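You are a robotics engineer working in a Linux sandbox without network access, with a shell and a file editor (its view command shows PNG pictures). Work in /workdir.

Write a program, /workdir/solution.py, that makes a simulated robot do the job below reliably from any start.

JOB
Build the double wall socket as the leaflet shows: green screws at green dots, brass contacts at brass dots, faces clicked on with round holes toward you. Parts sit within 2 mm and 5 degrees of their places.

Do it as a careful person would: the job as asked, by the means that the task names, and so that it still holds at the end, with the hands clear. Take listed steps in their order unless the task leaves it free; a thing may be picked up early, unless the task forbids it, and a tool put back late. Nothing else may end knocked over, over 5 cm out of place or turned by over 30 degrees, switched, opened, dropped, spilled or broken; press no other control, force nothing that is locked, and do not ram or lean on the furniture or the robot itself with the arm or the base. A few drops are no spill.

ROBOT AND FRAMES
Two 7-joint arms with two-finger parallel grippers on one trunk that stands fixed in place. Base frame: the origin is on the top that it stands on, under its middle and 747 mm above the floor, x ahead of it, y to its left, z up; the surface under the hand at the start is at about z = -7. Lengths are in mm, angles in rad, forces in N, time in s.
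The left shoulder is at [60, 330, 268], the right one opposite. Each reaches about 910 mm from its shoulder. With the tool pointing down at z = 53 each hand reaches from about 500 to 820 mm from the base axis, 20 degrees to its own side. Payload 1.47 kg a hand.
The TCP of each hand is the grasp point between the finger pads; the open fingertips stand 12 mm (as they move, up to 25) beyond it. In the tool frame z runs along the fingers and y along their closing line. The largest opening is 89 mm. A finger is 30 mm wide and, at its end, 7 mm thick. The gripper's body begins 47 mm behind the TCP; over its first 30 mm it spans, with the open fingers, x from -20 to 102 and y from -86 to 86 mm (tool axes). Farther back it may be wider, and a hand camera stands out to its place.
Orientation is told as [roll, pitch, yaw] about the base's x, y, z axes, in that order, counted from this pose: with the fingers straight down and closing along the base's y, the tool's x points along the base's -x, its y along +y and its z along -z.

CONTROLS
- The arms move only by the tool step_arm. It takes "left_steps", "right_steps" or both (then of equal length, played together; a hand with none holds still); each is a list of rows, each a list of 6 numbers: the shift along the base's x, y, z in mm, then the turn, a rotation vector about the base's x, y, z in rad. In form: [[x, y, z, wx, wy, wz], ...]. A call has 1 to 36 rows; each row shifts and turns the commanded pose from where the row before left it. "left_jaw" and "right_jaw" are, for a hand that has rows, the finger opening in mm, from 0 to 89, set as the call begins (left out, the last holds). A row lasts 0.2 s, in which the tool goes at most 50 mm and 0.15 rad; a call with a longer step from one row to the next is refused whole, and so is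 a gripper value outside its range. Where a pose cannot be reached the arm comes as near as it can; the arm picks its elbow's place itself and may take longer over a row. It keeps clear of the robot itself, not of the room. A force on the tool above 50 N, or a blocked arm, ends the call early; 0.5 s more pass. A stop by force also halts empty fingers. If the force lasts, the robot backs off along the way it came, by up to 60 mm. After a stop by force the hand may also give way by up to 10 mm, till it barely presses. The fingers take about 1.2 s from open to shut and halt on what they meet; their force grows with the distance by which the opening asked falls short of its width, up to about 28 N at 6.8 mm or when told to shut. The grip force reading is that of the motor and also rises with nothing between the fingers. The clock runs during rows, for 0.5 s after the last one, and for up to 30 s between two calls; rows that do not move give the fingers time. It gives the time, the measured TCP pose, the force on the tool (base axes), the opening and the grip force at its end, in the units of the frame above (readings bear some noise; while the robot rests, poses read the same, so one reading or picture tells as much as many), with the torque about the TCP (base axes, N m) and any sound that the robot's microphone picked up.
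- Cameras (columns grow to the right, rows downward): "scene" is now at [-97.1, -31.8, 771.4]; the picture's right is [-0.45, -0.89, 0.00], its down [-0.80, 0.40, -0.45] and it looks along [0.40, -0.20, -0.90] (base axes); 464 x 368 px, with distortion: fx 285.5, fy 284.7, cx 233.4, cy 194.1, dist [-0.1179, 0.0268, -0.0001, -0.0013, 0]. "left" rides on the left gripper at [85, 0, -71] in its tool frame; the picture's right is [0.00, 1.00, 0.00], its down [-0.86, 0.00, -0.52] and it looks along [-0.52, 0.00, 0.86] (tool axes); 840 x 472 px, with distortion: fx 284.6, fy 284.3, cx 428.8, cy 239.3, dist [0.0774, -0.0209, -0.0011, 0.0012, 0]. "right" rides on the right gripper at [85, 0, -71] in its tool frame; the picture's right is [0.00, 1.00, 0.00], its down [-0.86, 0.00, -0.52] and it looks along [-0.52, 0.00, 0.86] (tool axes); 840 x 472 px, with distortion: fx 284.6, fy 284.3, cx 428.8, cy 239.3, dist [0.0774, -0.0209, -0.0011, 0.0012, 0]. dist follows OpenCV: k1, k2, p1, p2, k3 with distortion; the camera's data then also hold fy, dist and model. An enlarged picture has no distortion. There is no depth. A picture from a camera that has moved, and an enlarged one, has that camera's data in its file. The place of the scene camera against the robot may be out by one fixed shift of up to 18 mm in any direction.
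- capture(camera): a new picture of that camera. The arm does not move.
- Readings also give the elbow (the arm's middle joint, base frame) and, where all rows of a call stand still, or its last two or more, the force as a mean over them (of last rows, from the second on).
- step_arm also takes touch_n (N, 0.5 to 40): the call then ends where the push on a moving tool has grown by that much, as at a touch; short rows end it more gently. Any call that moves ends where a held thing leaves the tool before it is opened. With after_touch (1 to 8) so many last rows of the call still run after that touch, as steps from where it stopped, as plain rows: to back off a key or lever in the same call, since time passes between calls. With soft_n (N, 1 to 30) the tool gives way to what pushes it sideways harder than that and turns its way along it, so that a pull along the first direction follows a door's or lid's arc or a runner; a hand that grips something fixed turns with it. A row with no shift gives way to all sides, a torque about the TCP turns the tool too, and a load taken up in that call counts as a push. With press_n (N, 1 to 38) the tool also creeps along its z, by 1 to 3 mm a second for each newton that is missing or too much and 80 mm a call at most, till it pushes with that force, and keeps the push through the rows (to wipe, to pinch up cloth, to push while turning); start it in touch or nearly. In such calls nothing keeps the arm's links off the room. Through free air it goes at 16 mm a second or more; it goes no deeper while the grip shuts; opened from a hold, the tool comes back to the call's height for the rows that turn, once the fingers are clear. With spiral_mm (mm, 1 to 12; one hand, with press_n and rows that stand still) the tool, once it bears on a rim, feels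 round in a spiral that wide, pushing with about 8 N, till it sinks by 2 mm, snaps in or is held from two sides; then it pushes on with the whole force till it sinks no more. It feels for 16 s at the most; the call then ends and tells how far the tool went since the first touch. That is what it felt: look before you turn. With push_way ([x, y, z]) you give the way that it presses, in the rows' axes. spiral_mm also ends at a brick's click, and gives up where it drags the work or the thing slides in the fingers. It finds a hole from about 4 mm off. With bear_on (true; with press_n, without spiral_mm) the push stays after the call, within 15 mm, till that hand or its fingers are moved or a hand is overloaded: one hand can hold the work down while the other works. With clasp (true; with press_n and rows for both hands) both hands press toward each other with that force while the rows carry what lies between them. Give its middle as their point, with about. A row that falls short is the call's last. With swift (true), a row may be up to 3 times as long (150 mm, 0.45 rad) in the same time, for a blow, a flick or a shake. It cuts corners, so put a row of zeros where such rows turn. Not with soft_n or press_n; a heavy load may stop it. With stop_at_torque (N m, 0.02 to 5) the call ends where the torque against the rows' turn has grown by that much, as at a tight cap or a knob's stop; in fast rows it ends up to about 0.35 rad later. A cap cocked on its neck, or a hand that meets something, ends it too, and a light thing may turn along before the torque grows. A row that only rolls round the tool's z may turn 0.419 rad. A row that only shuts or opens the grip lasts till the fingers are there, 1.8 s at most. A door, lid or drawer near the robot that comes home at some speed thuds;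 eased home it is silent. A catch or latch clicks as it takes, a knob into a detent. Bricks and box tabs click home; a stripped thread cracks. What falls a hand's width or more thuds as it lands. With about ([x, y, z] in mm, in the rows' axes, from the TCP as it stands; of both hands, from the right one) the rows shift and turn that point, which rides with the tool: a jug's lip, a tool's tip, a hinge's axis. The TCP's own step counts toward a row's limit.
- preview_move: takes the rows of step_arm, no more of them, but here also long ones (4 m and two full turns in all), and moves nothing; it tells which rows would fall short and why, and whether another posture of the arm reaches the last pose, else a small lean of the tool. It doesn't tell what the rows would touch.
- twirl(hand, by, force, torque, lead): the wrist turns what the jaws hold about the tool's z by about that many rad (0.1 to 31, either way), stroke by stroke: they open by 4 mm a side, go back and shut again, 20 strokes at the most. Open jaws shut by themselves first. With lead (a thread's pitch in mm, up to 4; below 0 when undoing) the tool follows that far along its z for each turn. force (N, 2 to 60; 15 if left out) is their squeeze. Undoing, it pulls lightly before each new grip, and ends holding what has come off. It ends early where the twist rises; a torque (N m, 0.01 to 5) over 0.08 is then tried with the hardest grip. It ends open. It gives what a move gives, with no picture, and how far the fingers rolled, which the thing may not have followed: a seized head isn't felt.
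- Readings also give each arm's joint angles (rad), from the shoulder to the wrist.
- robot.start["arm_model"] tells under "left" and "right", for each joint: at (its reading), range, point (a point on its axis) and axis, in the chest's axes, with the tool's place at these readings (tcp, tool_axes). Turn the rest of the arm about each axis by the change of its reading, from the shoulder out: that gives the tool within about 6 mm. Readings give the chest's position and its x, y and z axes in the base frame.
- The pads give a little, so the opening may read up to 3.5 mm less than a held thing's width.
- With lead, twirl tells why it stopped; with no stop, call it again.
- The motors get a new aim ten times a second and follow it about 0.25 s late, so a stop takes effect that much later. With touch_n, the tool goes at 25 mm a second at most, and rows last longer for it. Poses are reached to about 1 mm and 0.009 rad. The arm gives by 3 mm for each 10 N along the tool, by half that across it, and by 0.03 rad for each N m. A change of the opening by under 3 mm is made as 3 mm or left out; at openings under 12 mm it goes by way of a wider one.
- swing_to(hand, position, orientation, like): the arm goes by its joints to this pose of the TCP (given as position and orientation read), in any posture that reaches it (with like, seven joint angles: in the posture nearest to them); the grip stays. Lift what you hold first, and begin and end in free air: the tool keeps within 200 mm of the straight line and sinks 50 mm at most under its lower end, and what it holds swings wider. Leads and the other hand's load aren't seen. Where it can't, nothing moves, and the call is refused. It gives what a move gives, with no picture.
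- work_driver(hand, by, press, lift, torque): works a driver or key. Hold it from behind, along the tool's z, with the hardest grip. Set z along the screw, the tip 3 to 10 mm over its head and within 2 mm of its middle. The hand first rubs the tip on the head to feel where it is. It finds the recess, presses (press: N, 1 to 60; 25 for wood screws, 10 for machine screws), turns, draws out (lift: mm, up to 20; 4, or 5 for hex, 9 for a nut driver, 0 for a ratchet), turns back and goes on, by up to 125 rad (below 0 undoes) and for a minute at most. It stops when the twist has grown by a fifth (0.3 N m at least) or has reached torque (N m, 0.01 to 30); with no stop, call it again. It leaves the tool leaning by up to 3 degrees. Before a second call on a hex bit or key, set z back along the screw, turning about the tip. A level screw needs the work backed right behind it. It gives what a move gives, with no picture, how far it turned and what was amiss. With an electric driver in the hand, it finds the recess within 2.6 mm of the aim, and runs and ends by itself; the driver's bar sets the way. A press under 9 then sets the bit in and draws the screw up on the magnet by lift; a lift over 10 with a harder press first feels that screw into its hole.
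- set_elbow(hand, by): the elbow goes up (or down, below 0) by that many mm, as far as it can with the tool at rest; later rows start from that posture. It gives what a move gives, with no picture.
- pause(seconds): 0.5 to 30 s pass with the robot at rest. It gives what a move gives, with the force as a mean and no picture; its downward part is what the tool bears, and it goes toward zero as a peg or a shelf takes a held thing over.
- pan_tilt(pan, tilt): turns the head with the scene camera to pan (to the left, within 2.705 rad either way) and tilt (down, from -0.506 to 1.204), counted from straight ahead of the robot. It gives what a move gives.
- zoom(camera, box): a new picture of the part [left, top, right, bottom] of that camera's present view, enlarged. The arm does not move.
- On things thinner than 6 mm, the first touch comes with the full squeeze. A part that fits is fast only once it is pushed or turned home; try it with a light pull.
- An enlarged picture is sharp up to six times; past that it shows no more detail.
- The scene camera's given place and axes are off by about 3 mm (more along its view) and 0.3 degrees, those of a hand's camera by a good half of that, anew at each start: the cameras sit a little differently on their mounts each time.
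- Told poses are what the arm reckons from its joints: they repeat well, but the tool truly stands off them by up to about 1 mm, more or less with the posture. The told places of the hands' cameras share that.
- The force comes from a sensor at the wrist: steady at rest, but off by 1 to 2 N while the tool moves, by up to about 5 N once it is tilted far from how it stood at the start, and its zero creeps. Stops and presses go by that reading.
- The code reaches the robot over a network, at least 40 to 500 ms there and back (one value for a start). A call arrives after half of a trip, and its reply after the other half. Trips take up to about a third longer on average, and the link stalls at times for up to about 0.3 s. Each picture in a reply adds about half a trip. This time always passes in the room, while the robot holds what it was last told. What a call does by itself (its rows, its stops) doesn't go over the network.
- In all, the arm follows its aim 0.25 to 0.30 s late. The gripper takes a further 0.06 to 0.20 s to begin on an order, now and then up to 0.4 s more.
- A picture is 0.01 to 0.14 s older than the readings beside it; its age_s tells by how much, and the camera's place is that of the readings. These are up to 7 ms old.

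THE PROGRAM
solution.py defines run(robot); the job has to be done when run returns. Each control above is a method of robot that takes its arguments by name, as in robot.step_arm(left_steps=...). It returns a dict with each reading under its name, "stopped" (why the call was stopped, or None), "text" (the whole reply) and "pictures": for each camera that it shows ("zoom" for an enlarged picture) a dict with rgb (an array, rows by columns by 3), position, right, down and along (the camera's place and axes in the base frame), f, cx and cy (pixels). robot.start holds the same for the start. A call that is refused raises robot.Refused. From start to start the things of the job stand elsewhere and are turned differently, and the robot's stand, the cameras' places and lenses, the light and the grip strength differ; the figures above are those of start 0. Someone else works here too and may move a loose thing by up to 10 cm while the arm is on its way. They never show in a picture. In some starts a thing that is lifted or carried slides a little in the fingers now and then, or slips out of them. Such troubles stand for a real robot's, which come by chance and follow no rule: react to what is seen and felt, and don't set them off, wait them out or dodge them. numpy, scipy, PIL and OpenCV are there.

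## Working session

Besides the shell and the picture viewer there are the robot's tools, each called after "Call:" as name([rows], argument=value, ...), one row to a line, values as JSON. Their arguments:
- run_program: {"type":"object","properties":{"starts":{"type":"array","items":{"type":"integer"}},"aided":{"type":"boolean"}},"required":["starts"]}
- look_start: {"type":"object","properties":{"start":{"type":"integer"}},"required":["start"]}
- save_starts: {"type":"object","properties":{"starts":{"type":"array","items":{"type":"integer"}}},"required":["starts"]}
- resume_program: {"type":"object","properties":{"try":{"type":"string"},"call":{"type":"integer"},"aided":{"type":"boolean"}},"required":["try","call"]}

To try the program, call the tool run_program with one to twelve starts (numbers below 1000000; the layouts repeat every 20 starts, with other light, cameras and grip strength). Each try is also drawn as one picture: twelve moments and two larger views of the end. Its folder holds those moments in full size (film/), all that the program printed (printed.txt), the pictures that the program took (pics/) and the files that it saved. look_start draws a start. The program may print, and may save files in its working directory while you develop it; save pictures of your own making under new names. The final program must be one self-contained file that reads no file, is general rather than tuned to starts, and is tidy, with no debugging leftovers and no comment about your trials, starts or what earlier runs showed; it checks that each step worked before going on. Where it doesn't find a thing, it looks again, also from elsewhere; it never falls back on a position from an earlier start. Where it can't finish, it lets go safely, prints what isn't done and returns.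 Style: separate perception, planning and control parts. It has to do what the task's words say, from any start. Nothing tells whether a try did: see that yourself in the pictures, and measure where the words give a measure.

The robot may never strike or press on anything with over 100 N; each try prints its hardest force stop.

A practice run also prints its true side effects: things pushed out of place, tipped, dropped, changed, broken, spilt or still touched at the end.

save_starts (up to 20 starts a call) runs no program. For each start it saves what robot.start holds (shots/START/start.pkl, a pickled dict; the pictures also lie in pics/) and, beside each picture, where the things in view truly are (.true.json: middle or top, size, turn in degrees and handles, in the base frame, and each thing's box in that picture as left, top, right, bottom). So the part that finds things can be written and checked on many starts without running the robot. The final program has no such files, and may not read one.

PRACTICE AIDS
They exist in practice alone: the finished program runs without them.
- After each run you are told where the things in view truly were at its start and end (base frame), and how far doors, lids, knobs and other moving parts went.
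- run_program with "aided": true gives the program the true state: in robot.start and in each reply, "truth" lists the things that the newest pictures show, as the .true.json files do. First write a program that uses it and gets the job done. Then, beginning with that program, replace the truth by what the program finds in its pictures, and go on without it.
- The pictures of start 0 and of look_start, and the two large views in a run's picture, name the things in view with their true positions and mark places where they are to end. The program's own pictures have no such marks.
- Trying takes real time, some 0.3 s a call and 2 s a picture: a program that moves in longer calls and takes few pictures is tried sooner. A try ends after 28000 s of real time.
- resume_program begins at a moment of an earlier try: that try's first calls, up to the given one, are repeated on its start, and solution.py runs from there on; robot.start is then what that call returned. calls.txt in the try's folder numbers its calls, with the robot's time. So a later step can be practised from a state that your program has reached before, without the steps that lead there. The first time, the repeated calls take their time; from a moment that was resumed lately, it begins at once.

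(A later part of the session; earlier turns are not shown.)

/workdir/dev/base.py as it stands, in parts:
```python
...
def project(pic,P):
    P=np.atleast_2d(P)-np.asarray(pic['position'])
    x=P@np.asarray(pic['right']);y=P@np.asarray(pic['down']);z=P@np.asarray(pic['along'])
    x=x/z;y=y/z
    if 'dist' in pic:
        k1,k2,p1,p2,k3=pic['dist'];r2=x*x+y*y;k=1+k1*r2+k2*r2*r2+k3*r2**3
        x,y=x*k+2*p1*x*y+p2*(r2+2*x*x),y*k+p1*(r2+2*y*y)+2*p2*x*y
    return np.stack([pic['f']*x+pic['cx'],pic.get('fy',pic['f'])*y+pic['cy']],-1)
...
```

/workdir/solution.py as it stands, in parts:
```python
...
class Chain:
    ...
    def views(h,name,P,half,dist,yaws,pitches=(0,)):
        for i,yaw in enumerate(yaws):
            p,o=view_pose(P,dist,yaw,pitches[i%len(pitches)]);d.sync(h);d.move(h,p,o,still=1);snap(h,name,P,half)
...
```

View /workdir/view/a.png

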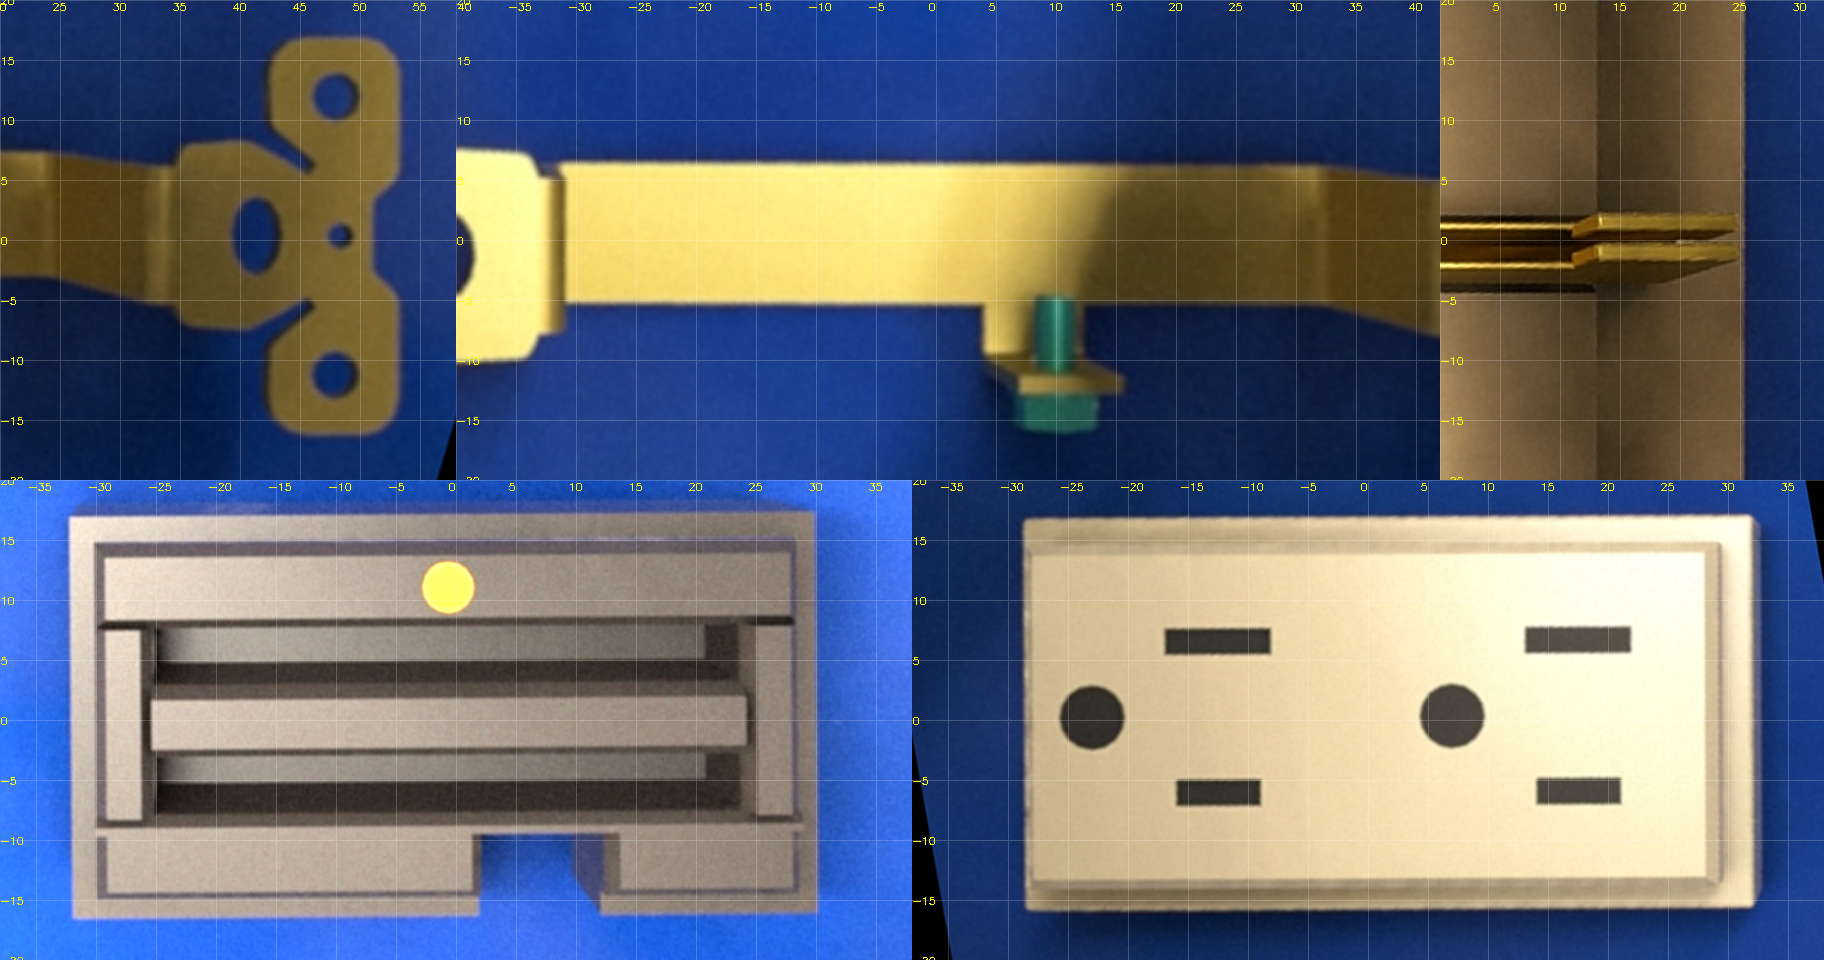

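View /workdir/view/b.png

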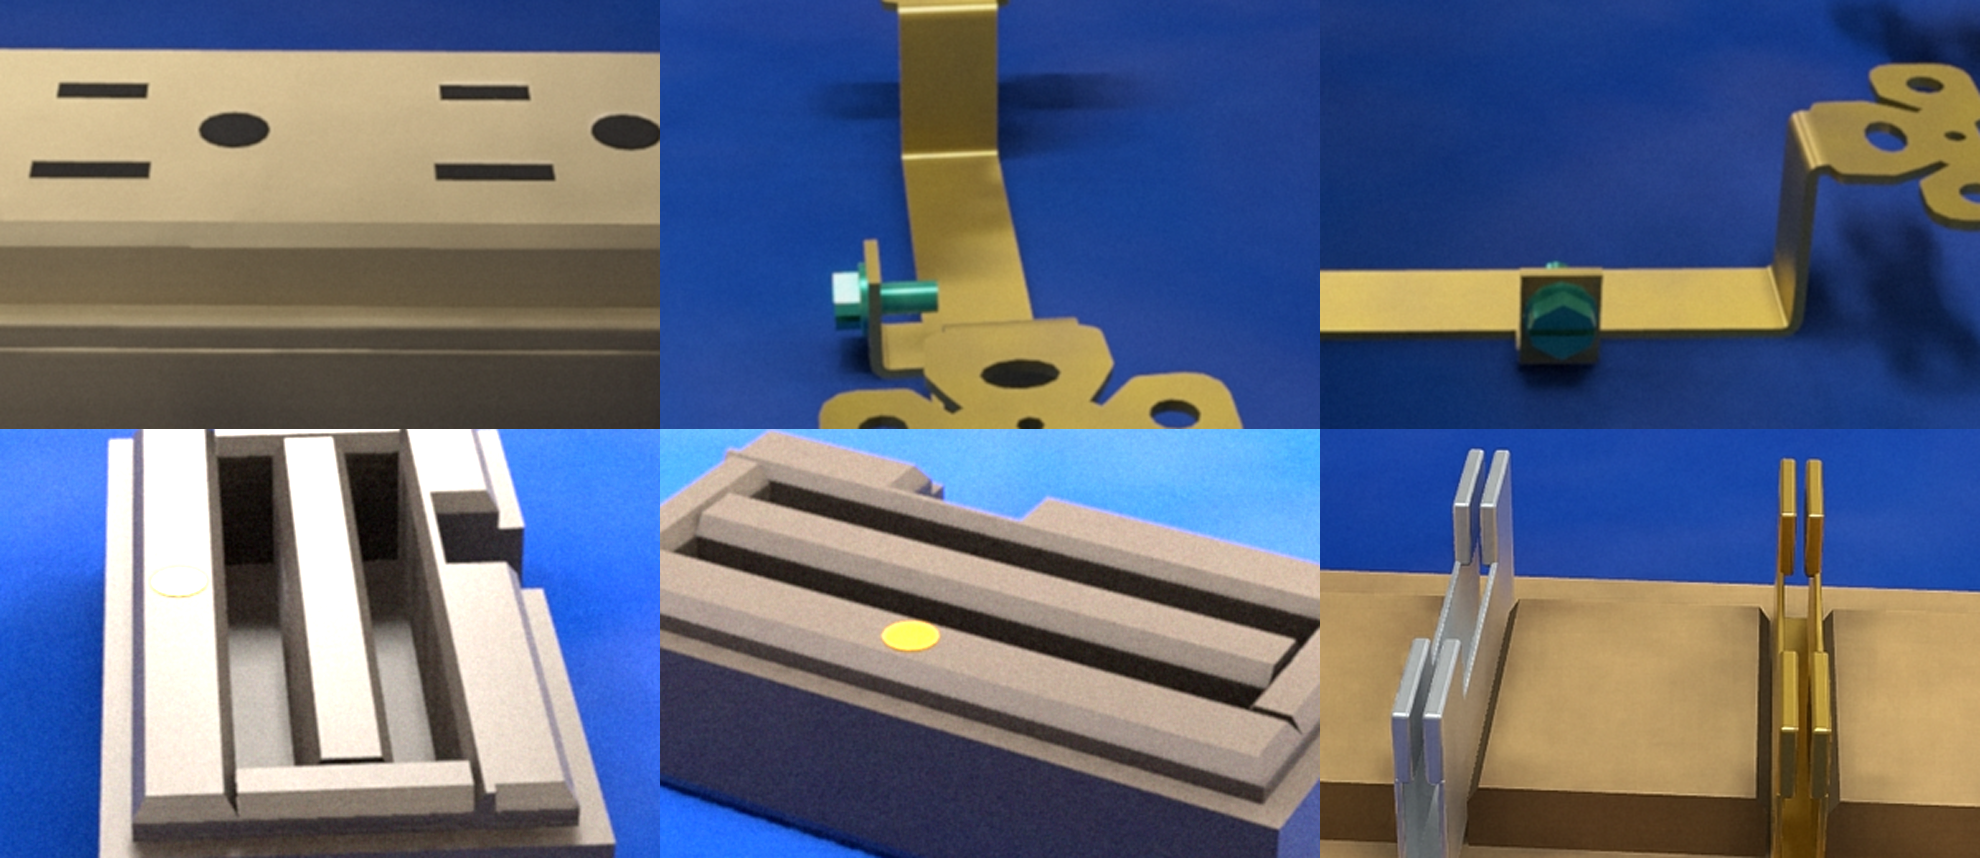

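```bash
cd /workdir/dev; mkdir -p src; cat > src/00_head.py <<'E'
"""Builds the double wall socket with two arms.

The file has five parts: geometry, part models, perception, planning and control, followed by the job itself.
Lengths are in mm and angles in rad. A pose is a 4 x 4 matrix in the base frame unless its name says otherwise.
"""
import itertools
import re
from dataclasses import dataclass, field
from functools import cached_property, lru_cache

import cv2
import numpy as np
from scipy.spatial import ConvexHull, cKDTree
from scipy.spatial.transform import Rotation

# ======================================================================================================================
# Geometry
# ======================================================================================================================

PI = np.pi
UP = np.array([0.0, 0.0, 1.0])


def pose(shift=(0, 0, 0), turn=(0, 0, 0)):
    """The pose with this origin and this rotation vector."""
    result = np.eye(4)
    result[:3, :3] = cv2.Rodrigues(np.array(turn, float))[0]
    result[:3, 3] = shift
    return result


def flat_pose(place, yaw):
    return pose(place, (0, 0, yaw))


def inverse(frame):
    result = np.eye(4)
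    result[:3, :3] = frame[:3, :3].T
    result[:3, 3] = -frame[:3, :3].T @ frame[:3, 3]
    return result


def apply(frame, points):
    return np.asarray(points, float) @ frame[:3, :3].T + frame[:3, 3]


def origin(frame):
    return frame[:3, 3].copy()


def shifted(frame, shift):
    """The frame moved by a shift given in base axes."""
    return pose(shift) @ frame


def raised(frame, height):
    return shifted(frame, UP * height)


def at_height(frame, height):
    return raised(frame, height - frame[2, 3])


def yaw_of(frame):
    return np.arctan2(frame[1, 0], frame[0, 0])


def tilt_of(frame):
    return np.arccos(np.clip(frame[2, 2], -1, 1))


def turn_between(first, second):
    """The shortest rotation vector, in base axes, from one frame's attitude to another's."""
    return Rotation.from_matrix(second[:3, :3] @ first[:3, :3].T).as_rotvec()


def gap(first, second):
    """Distance and angle between two frames."""
    return np.linalg.norm(origin(second) - origin(first)), np.linalg.norm(turn_between(first, second))


def wrap(angle):
    return (angle + PI) % (2 * PI) - PI


def unit(vectors):
    vectors = np.asarray(vectors, float)
    return vectors / np.maximum(np.linalg.norm(vectors, axis=-1, keepdims=True), 1e-9)


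def block(xs, ys, zs):
    """The corners of a box; a single number stands for the span from minus to plus that number."""
    return np.array(list(itertools.product(*[(-s, s) if np.isscalar(s) else s for s in (xs, ys, zs)])), float)


def prism(outline, axis, span):
    """The corners of a convex outline drawn out along one axis."""
    return np.vstack([np.insert(np.array(outline, float), axis, end, axis=1) for end in span])


def bevelled(xs, ys, zs, bevels):
    """The corners of a box whose top edges at low x, high x, low y and high y are cut back at 45 degrees."""
    layers = [block(xs, ys, [zs[0]])]
    for depth in sorted({0.0, *bevels}):
        cut = np.maximum(np.array(bevels) - depth, 0)
        layers.append(block((xs[0] + cut[0], xs[1] - cut[1]), (ys[0] + cut[2], ys[1] - cut[3]), [zs[1] - depth]))
    return np.vstack(layers)


def mirrored(items, axis):
    flip = np.where(np.arange(3) == axis, -1.0, 1.0)
    return [*items, *[item * flip for item in items]]


def ring(centre, radii):
    angles = np.linspace(0, 2 * PI, 21)
    return np.array(centre) + np.c_[np.c_[np.cos(angles), np.sin(angles)] * radii, 0 * angles]


def rectangle(centre, half_x, half_y):
    return np.array(centre) + np.array([[1, 1, 0], [-1, 1, 0], [-1, -1, 0], [1, -1, 0], [1, 1, 0]]) * [half_x, half_y, 0]


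class Shape:
    """A rigid thing made of convex solids, with lines (prints, holes) on its surface."""

    def __init__(self, solids, marks=(), spacing=2.0):
        self.solids, self.marks, self.spacing = solids, marks, spacing
        self.corners = np.vstack(solids)
        self.hulls = [ConvexHull(solid) for solid in solids]
        faces = [np.unique(hull.equations.round(5), axis=0) for hull in self.hulls]
        most = max(map(len, faces))
        self.planes = np.array([np.resize(planes, (most, 4)) for planes in faces], np.float32)
        self.middle = (self.corners.min(0) + self.corners.max(0)) / 2
        self.radius = np.linalg.norm(self.corners - self.middle, axis=1).max()

    def heights(self, points):
        """Signed distances (solid, face, point) of points over the faces."""
        return self.planes[..., :3] @ np.asarray(points, np.float32).T + self.planes[..., 3:]

    def distance(self, points):
        """A lower bound on each point's distance from the shape; negative inside."""
        return self.heights(points).max(1).min(0)

    def hides(self, eye, points):
        """For each point, whether the shape lies between it and the eye (both in the shape's frame)."""
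        near, far = self.heights(points) + 0.04, self.heights([eye]) + 0.04
        crossing = near / np.where(near == far, 1e-6, near - far)
        enter = np.where(near > 0, np.where(far > 0, 2, crossing), 0).max(1)
        leave = np.where((near <= 0) & (far > 0), crossing, 1).min(1)
        return (enter < leave).any(0)

    def creases(self):
        for solid, hull in zip(self.solids, self.hulls):
            for face, neighbours in enumerate(hull.neighbors):
                for apex, other in enumerate(neighbours):
                    if face < other and hull.equations[face, :3] @ hull.equations[other, :3] < 0.9:
                        yield solid[np.delete(hull.simplices[face], apex)]

    def sample(self, segments):
        points, tangents = [np.empty((0, 3))], [np.empty((0, 3))]
        for start, end in segments:
            count = max(1, round(np.linalg.norm(end - start) / self.spacing))
            points.append(start + np.outer((np.arange(count) + 0.5) / count, end - start))
            tangents.append(np.tile(unit(end - start), (count, 1)))
        return np.vstack(points), np.vstack(tangents)

    @cached_property
    def edges(self):
        """Points and tangents along every line that a camera can see; seams between flush solids are left out."""
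        points, tangents = self.sample(self.creases())
        side = unit(np.cross(tangents, [0.31, 0.53, 0.79]))
        inside = np.mean([self.distance(points + 0.1 * (side * np.cos(a) + np.cross(tangents, side) * np.sin(a))) < 0
                          for a in np.arange(24) * PI / 12], axis=0)
        keep = np.flatnonzero((np.abs(inside - 0.5) > 0.06) & (inside < 0.95))
        keep = keep[np.unique(points[keep].round(1), axis=0, return_index=True)[1]]
        printed = self.sample(pair for mark in self.marks for pair in zip(mark, mark[1:]))
        return np.vstack([points[keep], printed[0]]), np.vstack([tangents[keep], printed[1]])

E
cat > src/20_fit.py <<'E'

# ======================================================================================================================
# Perception
# ======================================================================================================================

class View:
    """An undistorted picture with the pose of its camera."""

    def __init__(self, picture, camera):
        self.rgb = np.asarray(picture["rgb"], np.float32)
        self.camera = camera
        self.focal = picture["f"]
        self.centre = np.array([picture["cx"], picture["cy"]])

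    def project(self, points):
        local = apply(inverse(self.camera), points)
        return self.focal * local[..., :2] / np.maximum(local[..., 2:], 1.0) + self.centre

    def contains(self, pixels, margin=3):
        return ((pixels >= margin) & (pixels < np.array(self.rgb.shape[1::-1]) - 1 - margin)).all(-1)

    def on_level(self, pixels, height):
        """Where the rays through these pixels meet a level plane."""
        pixels = np.asarray(pixels, float)
        rays = np.insert((pixels - self.centre) / self.focal, 2, 1.0, axis=-1) @ self.camera[:3, :3].T
        return origin(self.camera) + rays * (height - self.camera[2, 3]) / np.minimum(rays[..., 2:], -1e-3)

    def sees(self, points, bodies):
        """For each point, whether it is in the picture and behind none of the (shape, pose) bodies."""
        seen = self.contains(self.project(points))
        for shape, place in bodies:
            if seen.any():
                local = inverse(place)
                seen[seen] = ~shape.hides(apply(local, origin(self.camera)), apply(local, points[seen]))
        return seen

    def colours(self, points):
        return look_up(self.smooth, self.project(points)[None])[0]

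    @cached_property
    def smooth(self):
        return cv2.GaussianBlur(self.rgb, (0, 0), 0.8)

    @cached_property
    def slopes(self):
        return [cv2.Sobel(self.smooth, -1, *order, scale=1 / 8) for order in ((1, 0), (0, 1))]

    @cached_property
    def grain(self):
        return float(np.median(np.linalg.norm(self.slopes[0][::3, ::3], axis=-1))) + 0.1


def camera_pose(picture):
    result = pose(picture["position"])
    result[:3, :3] = Rotation.from_matrix(np.c_[picture["right"], picture["down"], picture["along"]]).as_matrix()
    return result


def look_up(image, pixels):
    return cv2.remap(image, pixels.astype(np.float32), None, cv2.INTER_LINEAR, borderMode=cv2.BORDER_REPLICATE)


class EdgeScan:
    """The picture edges that lie across a shape's visible lines, and how the lines move with the shape's pose."""

    def __init__(self, view, shape, place, screens, reach, most):
        local, tangents = shape.edges
        points = apply(place, local)
        along = view.project(points + 0.01 * tangents @ place[:3, :3].T) - view.project(points)
        self.scale = view.focal / max(apply(inverse(view.camera) @ place, shape.middle)[2], 30.0)
        chosen = np.flatnonzero(np.linalg.norm(along, axis=1) > 0.003 * self.scale)
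        chosen = chosen[view.sees(points[chosen], [*screens, (shape, place)])]
        self.chosen = chosen = np.sort(np.random.default_rng(0).permutation(chosen)[:most])
        if not len(chosen):
            return
        self.pixels = view.project(points[chosen])
        along = unit(along[chosen])
        self.normals = along[:, ::-1] * [1, -1]
        nudges = np.diag([1e-2] * 3 + [1e-4] * 3)
        self.jacobian = np.stack([((view.project(apply(place @ pose(d[:3], d[3:]), local[chosen])) - self.pixels)
                                   * self.normals).sum(1) / d.sum() for d in nudges], axis=1)
        self.reach = int(np.clip(reach * self.scale, 6, 120))
        self.find_peaks(view, along)

    def find_peaks(self, view, along):
        """Tables (line point, offset) of the nearest edge's place and its distinctness from 0 to 1."""
        offsets = np.arange(-self.reach, self.reach + 1)
        grid = self.pixels[:, None] + offsets[:, None] * self.normals[:, None]
        dx, dy = [np.mean([look_up(slope, grid + side * along[:, None]) for side in (-1.5, 0, 1.5)], axis=0)
                  for slope in view.slopes]
        across, lengthwise = [np.linalg.norm(dx * way[:, :1, None] + dy * way[:, 1:, None], axis=-1)
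                              for way in (self.normals, along)]
        before, after = np.roll(across, 1, 1), np.roll(across, -1, 1)
        clear = np.maximum(across - 1.2 * lengthwise - 1.3 * view.grain, 0)
        weight = clear / (clear + view.grain + 0.012 * look_up(view.smooth, grid).mean(-1))
        peak = (across > before) & (across >= after) & (weight > 0.2)
        peak[:, [0, -1]] = False
        place = offsets + np.where(peak, 0.5 * (after - before) / np.maximum(2 * across - before - after, 1e-6), 1e3)
        index = np.arange(len(offsets))
        lower = np.maximum.accumulate(np.where(peak, index, -10000), axis=1)
        upper = np.minimum.accumulate(np.where(peak, index, 10000)[:, ::-1], axis=1)[:, ::-1]
        nearest = np.where(index - lower < upper - index, lower, upper).clip(0, index[-1])
        self.peak_place = np.take_along_axis(place, nearest, 1).astype(np.float32)
        self.peak_weight = np.take_along_axis(weight * peak, nearest, 1).astype(np.float32)

    def match(self, twists, width):
        """For each trial twist: where the line points ought to lie, and how much each one counts."""
        moved = (twists @ self.jacobian.T).astype(np.float32)
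        cell = np.arange(len(self.chosen)), (moved + self.reach + 0.5).astype(int).clip(0, 2 * self.reach)
        aim = self.peak_place[cell]
        miss = (aim - moved) / max(width * self.scale, 0.9)
        return aim, self.peak_weight[cell] * np.exp(-0.5 * np.minimum(miss * miss, 50))


@dataclass
class Fit:
    pose: np.ndarray
    support: float  # the share of the visible lines that the pictures confirm
    count: int  # the number of visible line points


def fit_pose(views, shape, guess, spread, screens=(), trials=120):
    """Lays a shape's lines on the edges in the views.

    spread is the expected error of the guess along and about the shape's own axes; screens are (shape, pose) bodies
    that may stand in the way. Many trial poses are drawn to the nearest edges and the best supported one is kept.
    """
    spread = np.array(spread, float)
    size = np.linalg.norm(spread * np.repeat([1, shape.radius / 2], 3))
    stiffness = np.diag(6.0 / spread ** 2)
    random = np.random.default_rng(1)
    place, support, count = guess, 0.0, 0
    for share, number, most in ((1.0, trials, 260), (0.3, trials // 3, 320), (0.0, 1, 900)):
        if number < 1:
            continue
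        scans = [EdgeScan(view, shape, place, screens, 2.2 * size * share + 1, most) for view in views]
        scans = [scan for scan in scans if len(scan.chosen)]
        count = sum(len(scan.chosen) for scan in scans)
        if count < 12:
            return Fit(place, 0.0, count)
        jacobian = np.vstack([scan.jacobian for scan in scans])
        products = (jacobian[:, :, None] * jacobian[:, None]).reshape(-1, 36)
        back = inverse(place) @ guess
        home = np.r_[origin(back), turn_between(np.eye(4), back)]
        twists = random.normal(size=(number, 6)) * spread * share
        twists[0] = 0
        for width in np.geomspace(np.clip(0.25 * size * share, 0.25, 1.2), 0.13, 8):
            aim, weight = np.concatenate([scan.match(twists, width) for scan in scans], axis=2)
            normal = (weight @ products).reshape(-1, 6, 6) + stiffness
            twists = np.linalg.solve(normal, ((weight * aim) @ jacobian + stiffness @ home)[..., None])[..., 0]
        supports = np.concatenate([scan.match(twists, 0.2)[1] for scan in scans], axis=1).mean(1)
        best = np.argmax(supports - 0.003 * (((twists - home) / spread) ** 2).sum(1))
        place, support = place @ pose(twists[best, :3], twists[best, 3:]), float(supports[best])
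    return Fit(place, support, count)

E
cat > lib.py <<'E'
import glob,pickle,sys,time
for _f in sorted(glob.glob('/workdir/dev/src/*.py')): exec(compile(open(_f).read(),_f,'exec'))
np.set_printoptions(precision=2,suppress=True,linewidth=170)
def overlay(view,items,screens=(),zoom=1,crop=None,gain=1):
    im=np.clip(view.rgb[...,::-1]*gain,0,255).astype(np.uint8);off=np.zeros(2)
    if crop:
        uv=view.project(apply(items[0][1],items[0][0].corners));c=(uv.min(0)+uv.max(0))/2;zoom=min(np.array(crop)/(np.ptp(uv,axis=0)+20));off=np.array(crop)/2-c*zoom
    im=cv2.warpAffine(im,np.c_[np.eye(2)*zoom,off],crop or (int(im.shape[1]*zoom),int(im.shape[0]*zoom)),flags=cv2.INTER_CUBIC)
    for (sh,T),col in zip(items,itertools.cycle([(0,0,255),(0,255,0),(255,0,255),(0,255,255)])):
        P=apply(T,sh.edges[0]);P=P[view.sees(P,[*screens,*items])]
        for p in view.project(P)*zoom+off: cv2.circle(im,(int(p[0]*16),int(p[1]*16)),12,col,-1,cv2.LINE_AA,4)
    return im
def grid(ims,cols,out):
    ims=list(ims)
    while len(ims)%cols: ims.append(ims[0]*0)
    cv2.imwrite('/workdir/view/'+out,np.vstack([np.hstack(ims[i:i+cols]) for i in range(0,len(ims),cols)]))
def six(T): return np.r_[origin(T),np.degrees(Rotation.from_matrix(T[:3,:3]).as_euler('xyz'))]
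E
cat > dims.py <<'E'
from lib import *
from types import SimpleNamespace as NS
def jig(p):
    blk=prism([(p.bi,0),(p.bi,p.bh-p.bcz),(p.bi+p.bc,p.bh),(p.bo,p.bh),(p.bo,0)],1,(-p.bw,p.bw))
    ear=prism([(p.ei,p.bh),(p.ei,p.e1),(p.et,p.e2),(p.bw,p.e2),(p.bw,p.bh)],0,(p.ex,p.bo))
    gd=prism([(p.gi,0),(p.gi,p.g1),(p.gt,p.g2),(p.go,p.g2),(p.go,0)],0,(p.gx,p.bi))
    pad=block((p.gx,p.bi),(p.pi,p.gi),(0,p.ph))
    nest=mirrored([blk,*mirrored([ear,gd,pad],1)],0)
    return Shape([block(p.X,p.Y,(-p.T,0))]+[s+[0,y,0] for y in(26,-26) for s in nest],[ring((p.dx,y-p.dy,p.dz),p.dr) for y in (26,-26)],2.5)
JP=dict(bi=35,bh=19.3,bc=3,bcz=3,bo=57,bw=21,ei=17.3,e1=22.3,et=20,e2=25.5,ex=43,gi=17.7,g1=5,gt=20.5,g2=8,go=21.5,gx=19,pi=9,ph=1.3,X=65,Y=61,T=12,dx=9,dy=17,dz=.1,dr=4.2)
def back(p):
    s=[block((-p.L,p.L),(p.s2,p.W),(0,p.h)),block((p.n2,p.L),(-p.W,-p.ny),(0,p.h)),block((-p.L,p.n1),(-p.W,-p.ny),(0,p.h)),block(p.L,(-p.ny,-p.s2),(0,p.h)),block(p.sl,p.s2,(0,p.fl))]
    s+=mirrored([block((p.sl,p.L),p.s2,(0,p.h)),bevelled((p.sl,p.l),(-p.s2,p.s2),(p.h,p.H),(p.c,p.b,0,0))],0)
    s+=[bevelled((-p.sl,p.sl),(-p.s1,p.s1),(p.fl,p.H),(0,0,p.c,p.c)),bevelled((-p.l,p.l),(p.s2,p.w),(p.h,p.H),(p.b,p.b,p.c,p.b)),
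        bevelled((-p.l,p.l),(-p.ny,-p.s2),(p.h,p.H),(0,0,p.c,0)),bevelled((-p.l,p.n1),(-p.w,-p.ny),(p.h,p.H),(p.b,p.b,p.b,0)),bevelled((p.n2,p.l),(-p.w,-p.ny),(p.h,p.H),(p.b,p.b,p.b,0))]
    return Shape(s,[ring((0,p.dy,p.H+.1),p.dr)])
BP=dict(L=31.5,W=17,h=13,H=16,l=29.7,w=15.2,s1=3.2,s2=7.8,sl=24.4,c=1.2,b=1.1,n1=2.2,n2=13.7,ny=9.5,fl=3,dy=11,dr=2.2)
def face(p):
    m=[]
    for x in(0,p.pit): m+=[ring((p.hx+x,0,p.H+.1),p.hr),rectangle((p.sx+x,p.sy,p.H+.1),p.l1,p.sw),rectangle((p.sx+x,-p.sy,p.H+.1),p.l2,p.sw)]
    return Shape([block(p.L,p.W,(0,p.h)),bevelled((-p.l,p.l),(-p.w,p.w),(p.h,p.H),[p.b]*4)],m)
FP=dict(L=31.5,W=17,h=12.5,H=18.5,l=29.3,w=14.7,b=1.2,hx=-23,hr=2.7,sx=-12.5,sy=6.3,l1=4.4,l2=3.5,sw=1.1,pit=30)
def bracket(p):
    zs=(p.H-p.t,p.H)
    neck=prism([(p.n0,6.6),(p.n0+1,p.nw-.3),(p.n1,p.nw),(p.n2,p.n3),(p.n4,2.9),(p.n4,-2.9),(p.n2,-p.n3),(p.n1,-p.nw),(p.n0+1,.3-p.nw),(p.n0,-6.6)],2,zs)
    ear=prism([(p.n4,2.9),(p.L,p.e0),(p.L,p.W-3),(p.L-.9,p.W-.9),(p.L-3,p.W),(p.e1+3,p.W),(p.e1+.9,p.W-.9),(p.e1,p.W-3),(p.e1,p.e2),(p.e3,3.0)],2,zs)
    s=[block(p.li,p.w,(0,p.t)),*mirrored([block((p.li,p.li+p.t),p.w,(0,p.H)),block((p.li+p.t,p.n0),p.w,zs),neck,*mirrored([ear],1)],0)]
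    s+=[block((p.t0,p.t1),(-p.ty,-p.w),(0,p.t)),block((p.t0,p.t1),(-p.ty-p.t,-p.ty),(0,p.th))]
    c=(p.t0+p.t1)/2;hx=np.array([(np.sin(a),np.cos(a)) for a in np.arange(6)*PI/3])
    s+=[prism(hx*p.hr+[c,p.sz],1,(-p.ho,-p.ty-p.t)),prism(hx*1.8+[c,p.sz],1,(-p.ty,-p.si))]
    z=p.H-p.t/2
    return Shape(s,mirrored([ring((p.ox,0,z),(2,3.1)),*mirrored([ring((p.rx,p.ry,z),1.9)],1)],0))
KP=dict(H=20.4,t=1.2,n0=34.6,nw=7.8,n1=40.5,n2=45.5,n3=5.1,n4=51,L=53,W=16.5,e0=5,e1=42.3,e2=9.6,e3=48.7,li=32.6,w=5.8,t0=4,t1=12,ty=10.3,th=10.5,hr=3.4,sz=6.5,ho=15,si=4.5,ox=41.4,rx=47.8,ry=11.6)
def contact(p):
    s=[block(p.L,(p.wi,p.w),(0,p.h)),*mirrored([block((p.p0,p.L),(p.a,p.b),(p.h,p.H))],0)]
    return Shape([block(p.L,p.wi,(0,.8)),*mirrored(s,1)],spacing=1.2)
CP=dict(L=24,w=2,wi=1.3,h=12,H=18,p0=12,a=.45,b=1.7)
def plate(p):
    r=p.r;k=r*.293
    side=prism([(-p.L,p.o),(-p.L,p.W-r),(k-p.L,p.W-k),(r-p.L,p.W),(p.L-r,p.W),(p.L-k,p.W-k),(p.L,p.W-r),(p.L,p.o)],2,(0,p.H))
    return Shape([block(p.l,p.i,(0,p.H)),*mirrored([block((p.l,p.L),p.o,(0,p.H))],0),*mirrored([side],1)],spacing=3)
PP=dict(L=60,W=58,H=5.5,r=6,o=41.5,i=10.5,l=30)
def refine(make,P,groups,fixed=(),iters=4,sd=1.0,spread=[1,1,1,.01,.01,.01]):
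    """groups: list of [view,pose,screens]; per-view poses are free within a prior about a shared estimate"""
    P=dict(P);P0=dict(P);keys=[k for k in P if k not in fixed]
    for it in range(iters):
        sh=make(NS(**P));pts,tan=sh.edges;dP=[]
        for k in keys:
            q,qt=make(NS(**{**P,k:P[k]+.004})).edges;tree=cKDTree(q);d,i=tree.query(pts);dP.append(np.where(d[:,None]<.02,(q[i]-pts)/.004,0))
        A=np.eye(len(keys))/sd**2*3;b=A@np.array([P0[k]-P[k] for k in keys]);sup=[]
        wid=[.45,.3,.2,.15,.13,.13,.13][it]
        for g in groups:
            v,T,scr=g[:3];f=fit_pose([v],sh,T,spread,scr,trials=40);g[3:]=[f];sup.append(f.support)
            sc=EdgeScan(v,sh,f.pose,scr,2,5000);aim,w=[a[0] for a in sc.match(np.zeros((1,6)),wid)]
            Jp=np.stack([((v.project(apply(f.pose,(pts+.01*d)[sc.chosen]))-sc.pixels)*sc.normals).sum(1)/.01 for d in dP],1);J=sc.jacobian
            H=np.linalg.inv(J.T@(w[:,None]*J)+np.diag(6/np.array(spread)**2));B=Jp.T@(w[:,None]*J)
            A+=Jp.T@(w[:,None]*Jp)-B@H@B.T;b+=Jp.T@(w*aim)-B@H@(J.T@(w*aim))
        for k,d in zip(keys,np.linalg.solve(A,b)):P[k]+=d
    print({k:round(float(v),2) for k,v in P.items()});print('support',np.array(sup));S=np.array([six(g[3].pose) for g in groups]);print(' mean',S.mean(0),'sd',S.std(0))
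    return P,make(NS(**P))
if __name__=='__main__':
    D=pickle.load(open('metro_fixed.pkl','rb'));r=np.radians;ims=[]
    def V(name,hand): return [View(d['pic'],camera_pose(d['pic'])) for d in D if d['name']==name and d.get('hand')==hand]
    for name,hand,make,P,T,fixed in [('jig','left',jig,JP,flat_pose([277.2,19,5.8],-.124),()),('back2','left',back,BP,flat_pose([390,343,-6],r(95)),('L',)),('face','left',face,FP,flat_pose([148,71,-6],r(-144)),('L',)),
          ('br','left',bracket,KP,flat_pose([308,239,-6],r(-168)),('L',)),('tray','right',contact,CP,flat_pose([226,-161,3.5],r(-7)),('L',)),('plate','right',plate,PP,flat_pose([269,-321,-2.5],r(154)),('L',))]:
        vs=V(name,hand);t=time.time();f=fit_pose(vs[:5],make(NS(**P)),T,[1.5,1.5,1.5,.005,.005,.02]);print(name,six(f.pose),f.support,f.count,time.time()-t)
        G=[[v,f.pose,()] for v in vs];P,sh=refine(make,P,G,fixed,6)
        ims+=[overlay(g[0],[(sh,g[3].pose)],crop=(660,500)) for g in G[2:3]]
    grid(ims,3,'a.png')
E
time python3 dims.py
```

```text
jig [277.82  18.71   5.38   0.1    0.07  -7.13] 0.35756269097328186 4500 0.21532726287841797
{'bi': 34.54, 'bh': 18.95, 'bc': 1.91, 'bcz': 3.23, 'bo': 57.08, 'bw': 20.56, 'ei': 17.12, 'e1': 21.35, 'et': 20.5, 'e2': 24.33, 'ex': 41.19, 'gi': 17.65, 'g1': 6.09, 'gt': 19.63, 'g2': 9.19, 'go': 21.56, 'gx': 18.0, 'pi': 9.07, 'ph': 1.65, 'X': 65.56, 'Y': 61.4, 'T': 11.35, 'dx': 8.01, 'dy': 16.83, 'dz': 0.31, 'dr': 4.14}
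support [0.62 0.63 0.64 0.66 0.58 0.66 0.65 0.65 0.64 0.69 0.68 0.64 0.63 0.56 0.67 0.67 0.63]
 mean [278.11  18.71   5.61  -0.03  -0.03  -7.11] sd [0.22 0.2  0.17 0.11 0.1  0.05]
back2 [390.32 342.55  -5.62   0.03  -0.02  95.4 ] 0.4510818324823259 3683 0.17680954933166504
{'L': 31.5, 'W': 16.96, 'h': 12.76, 'H': 15.76, 'l': 29.39, 'w': 14.83, 's1': 3.07, 's2': 7.68, 'sl': 24.52, 'c': 1.03, 'b': 1.01, 'n1': 2.8, 'n2': 13.09, 'ny': 9.51, 'fl': 3.91, 'dy': 11.24, 'dr': 2.05}
support [0.58 0.71 0.57 0.62 0.73 0.62 0.7  0.65]
 mean [390.18 342.31  -5.26  -0.11   0.02  95.37] sd [0.17 0.33 0.17 0.24 0.07 0.04]
face [ 148.09   70.84   -6.06   -0.06   -0.07 -143.73] 0.6469583091492177 2121 0.14484739303588867
{'L': 31.5, 'W': 16.97, 'h': 11.81, 'H': 18.39, 'l': 28.93, 'w': 14.46, 'b': 1.02, 'hx': -22.92, 'hr': 2.69, 'sx': -12.46, 'sy': 6.27, 'l1': 4.39, 'l2': 3.5, 'sw': 1.1, 'pit': 29.88}
support [0.74 0.85 0.82 0.81 0.8  0.81 0.81 0.79]
 mean [ 148.12   70.87   -5.6    -0.05    0.   -143.73] sd [0.29 0.21 0.25 0.13 0.06 0.04]
br [ 307.85  238.49   -5.83    0.      0.   -168.19] 0.60230952501297 1924 0.1011190414428711
{'H': 20.4, 't': 0.98, 'n0': 34.51, 'nw': 7.89, 'n1': 40.17, 'n2': 45.5, 'n3': 5.1, 'n4': 50.81, 'L': 53.0, 'W': 16.62, 'e0': 5.07, 'e1': 42.17, 'e2': 9.3, 'e3': 49.51, 'li': 32.4, 'w': 5.82, 't0': 3.87, 't1': 12.08, 'ty': 10.33, 'th': 11.26, 'hr': 3.28, 'sz': 6.72, 'ho': 14.88, 'si': 4.53, 'ox': 41.4, 'rx': 47.8, 'ry': 11.6}
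support [0.73 0.76 0.61 0.66 0.76 0.   0.68]
 mean [ 307.81  238.49   -5.77   -0.05    0.04 -168.21] sd [0.14 0.13 0.17 0.06 0.09 0.02]
tray [ 225.98 -160.81    3.38   -0.01    0.03   -6.95] 0.48923347432861247 1737 0.11994576454162598
{'L': 24.0, 'w': 1.98, 'wi': 1.4, 'h': 11.38, 'H': 17.38, 'p0': 12.05, 'a': 0.61, 'b': 1.84}
support [0.6  0.64 0.68 0.66 0.67 0.71 0.63 0.67 0.72]
 mean [ 225.99 -160.65    3.45   -0.06    0.06   -7.01] sd [0.55 0.55 0.19 0.25 0.04 0.06]
plate [ 267.74 -320.32   -3.07   -0.12   -0.03  153.89] 0.24374400079250336 1807 0.08489584922790527
{'L': 60.0, 'W': 58.0, 'H': 4.89, 'r': 4.32, 'o': 41.55, 'i': 10.43, 'l': 29.79}
support [0.44 0.43 0.47 0.43 0.47]
 mean [ 268.37 -320.87   -2.62   -0.01   -0.    153.86] sd [0.73 0.39 0.25 0.05 0.12 0.03]
real	0m14.272s
user	0m14.507s
sys	0m0.794s
```

View /workdir/view/a.png

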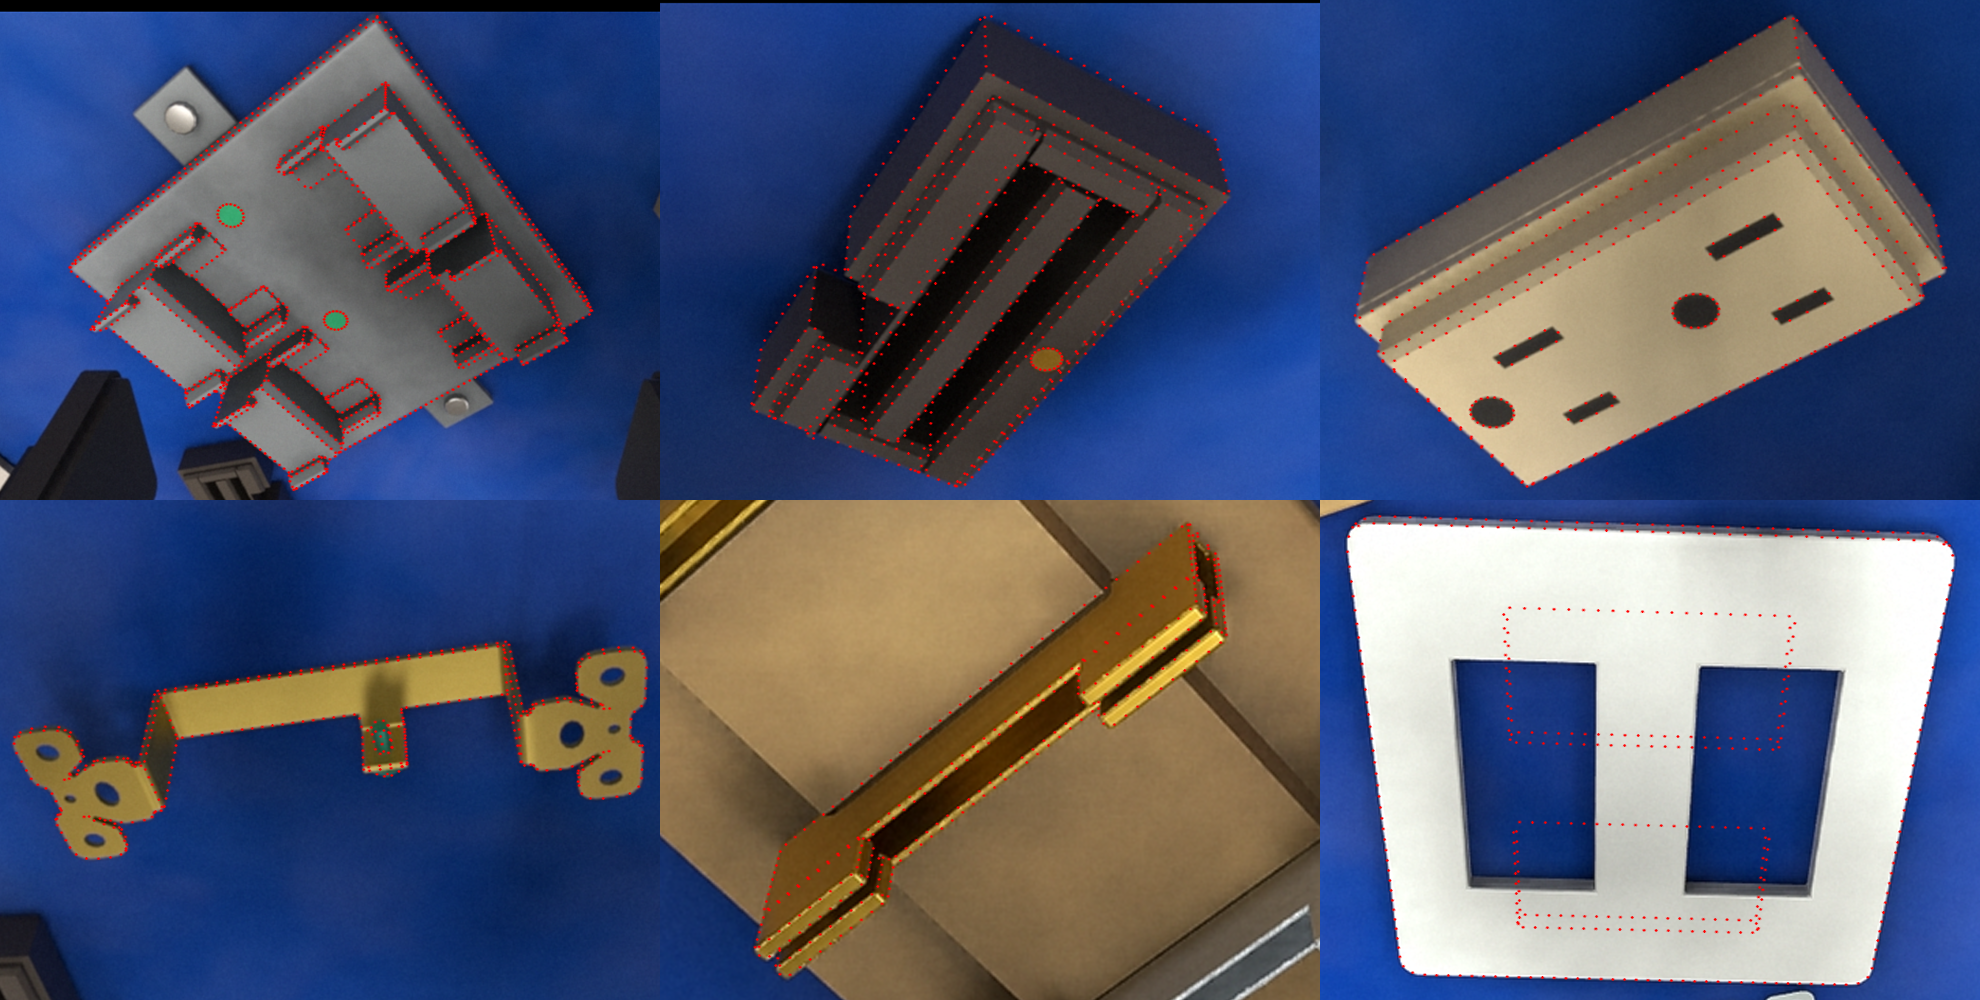

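```bash
cd /workdir/dev
cat > /tmp/t.py <<'E'
import sys;sys.path.insert(0,'/workdir/dev')
from dims import *
D=pickle.load(open('metro_fixed.pkl','rb'));r=np.radians
def V(name,hand): return [View(d['pic'],camera_pose(d['pic'])) for d in D if d['name']==name and d.get('hand')==hand]
for name,hand,make,P,T,fixed in [('jig','left',jig,{**JP,'bi':34.5,'bc':2,'gx':18,'dx':8,'ex':41,'e1':21.4,'e2':24.6,'et':19,'bw':20.6,'g1':6,'g2':9.2,'gt':19.6,'X':65.6,'Y':61.5},flat_pose([278.1,18.7,5.6],-.124),()),('back2','left',back,{**BP,'L':31.62},flat_pose([390,343,-6],r(95)),('L',)),('face','left',face,FP,flat_pose([148,71,-6],r(-144)),('pit',)),
          ('plate','right',plate,{**PP,'L':58,'W':60},flat_pose([269,-321,-2.5],r(64)),('L',))]:
        vs=V(name,hand);f=fit_pose(vs[:5],make(NS(**P)),T,[1.5,1.5,1.5,.005,.005,.02])
        G=[[v,f.pose,()] for v in vs];P,sh=refine(make,P,G,fixed,6)
J=[d for d in D if d['name']=='jaw']
ims=[np.clip((cv2.resize(J[k]['pic']['rgb'][250:,220:640,::-1],None,fx=2.2,fy=2.2,interpolation=cv2.INTER_CUBIC)/255.)**.6*300,0,255).astype(np.uint8) for k in (0,3,6,7)]
grid(ims,2,'a.png')
E
python3 /tmp/t.py
```

```text
{'bi': 34.52, 'bh': 18.96, 'bc': 1.91, 'bcz': 3.22, 'bo': 57.05, 'bw': 20.56, 'ei': 17.14, 'e1': 21.24, 'et': 19.14, 'e2': 24.25, 'ex': 40.96, 'gi': 17.65, 'g1': 6.12, 'gt': 19.62, 'g2': 9.21, 'go': 21.56, 'gx': 17.99, 'pi': 9.05, 'ph': 1.68, 'X': 65.52, 'Y': 61.46, 'T': 12.61, 'dx': 8.0, 'dy': 16.82, 'dz': 0.33, 'dr': 4.14}
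support [0.64 0.64 0.68 0.71 0.6  0.69 0.69 0.68 0.67 0.71 0.7  0.67 0.64 0.59 0.69 0.68 0.65]
 mean [278.14  18.69   5.56  -0.05  -0.07  -7.11] sd [0.22 0.18 0.17 0.12 0.07 0.05]
{'L': 31.62, 'W': 17.03, 'h': 12.81, 'H': 15.82, 'l': 29.5, 'w': 14.88, 's1': 3.08, 's2': 7.71, 'sl': 24.61, 'c': 1.03, 'b': 1.01, 'n1': 2.81, 'n2': 13.14, 'ny': 9.55, 'fl': 3.92, 'dy': 11.28, 'dr': 2.06}
support [0.58 0.71 0.56 0.62 0.73 0.62 0.7  0.64]
 mean [390.24 342.47  -5.73  -0.11   0.06  95.37] sd [0.19 0.18 0.12 0.23 0.05 0.03]
{'L': 31.63, 'W': 17.04, 'h': 11.86, 'H': 18.46, 'l': 29.05, 'w': 14.52, 'b': 1.03, 'hx': -23.01, 'hr': 2.7, 'sx': -12.51, 'sy': 6.29, 'l1': 4.41, 'l2': 3.51, 'sw': 1.11, 'pit': 30.0}
support [0.74 0.85 0.81 0.81 0.8  0.81 0.8  0.79]
 mean [ 147.98   70.96   -6.13   -0.05    0.   -143.73] sd [0.31 0.22 0.22 0.12 0.07 0.04]
{'L': 58.0, 'W': 60.02, 'H': 4.72, 'r': 4.36, 'o': 41.39, 'i': 10.7, 'l': 29.91}
support [0.8  0.9  0.9  0.91 0.83]
 mean [ 268.38 -320.88   -2.45    0.03   -0.02   63.86] sd [0.78 0.42 0.23 0.06 0.04 0.03]
```

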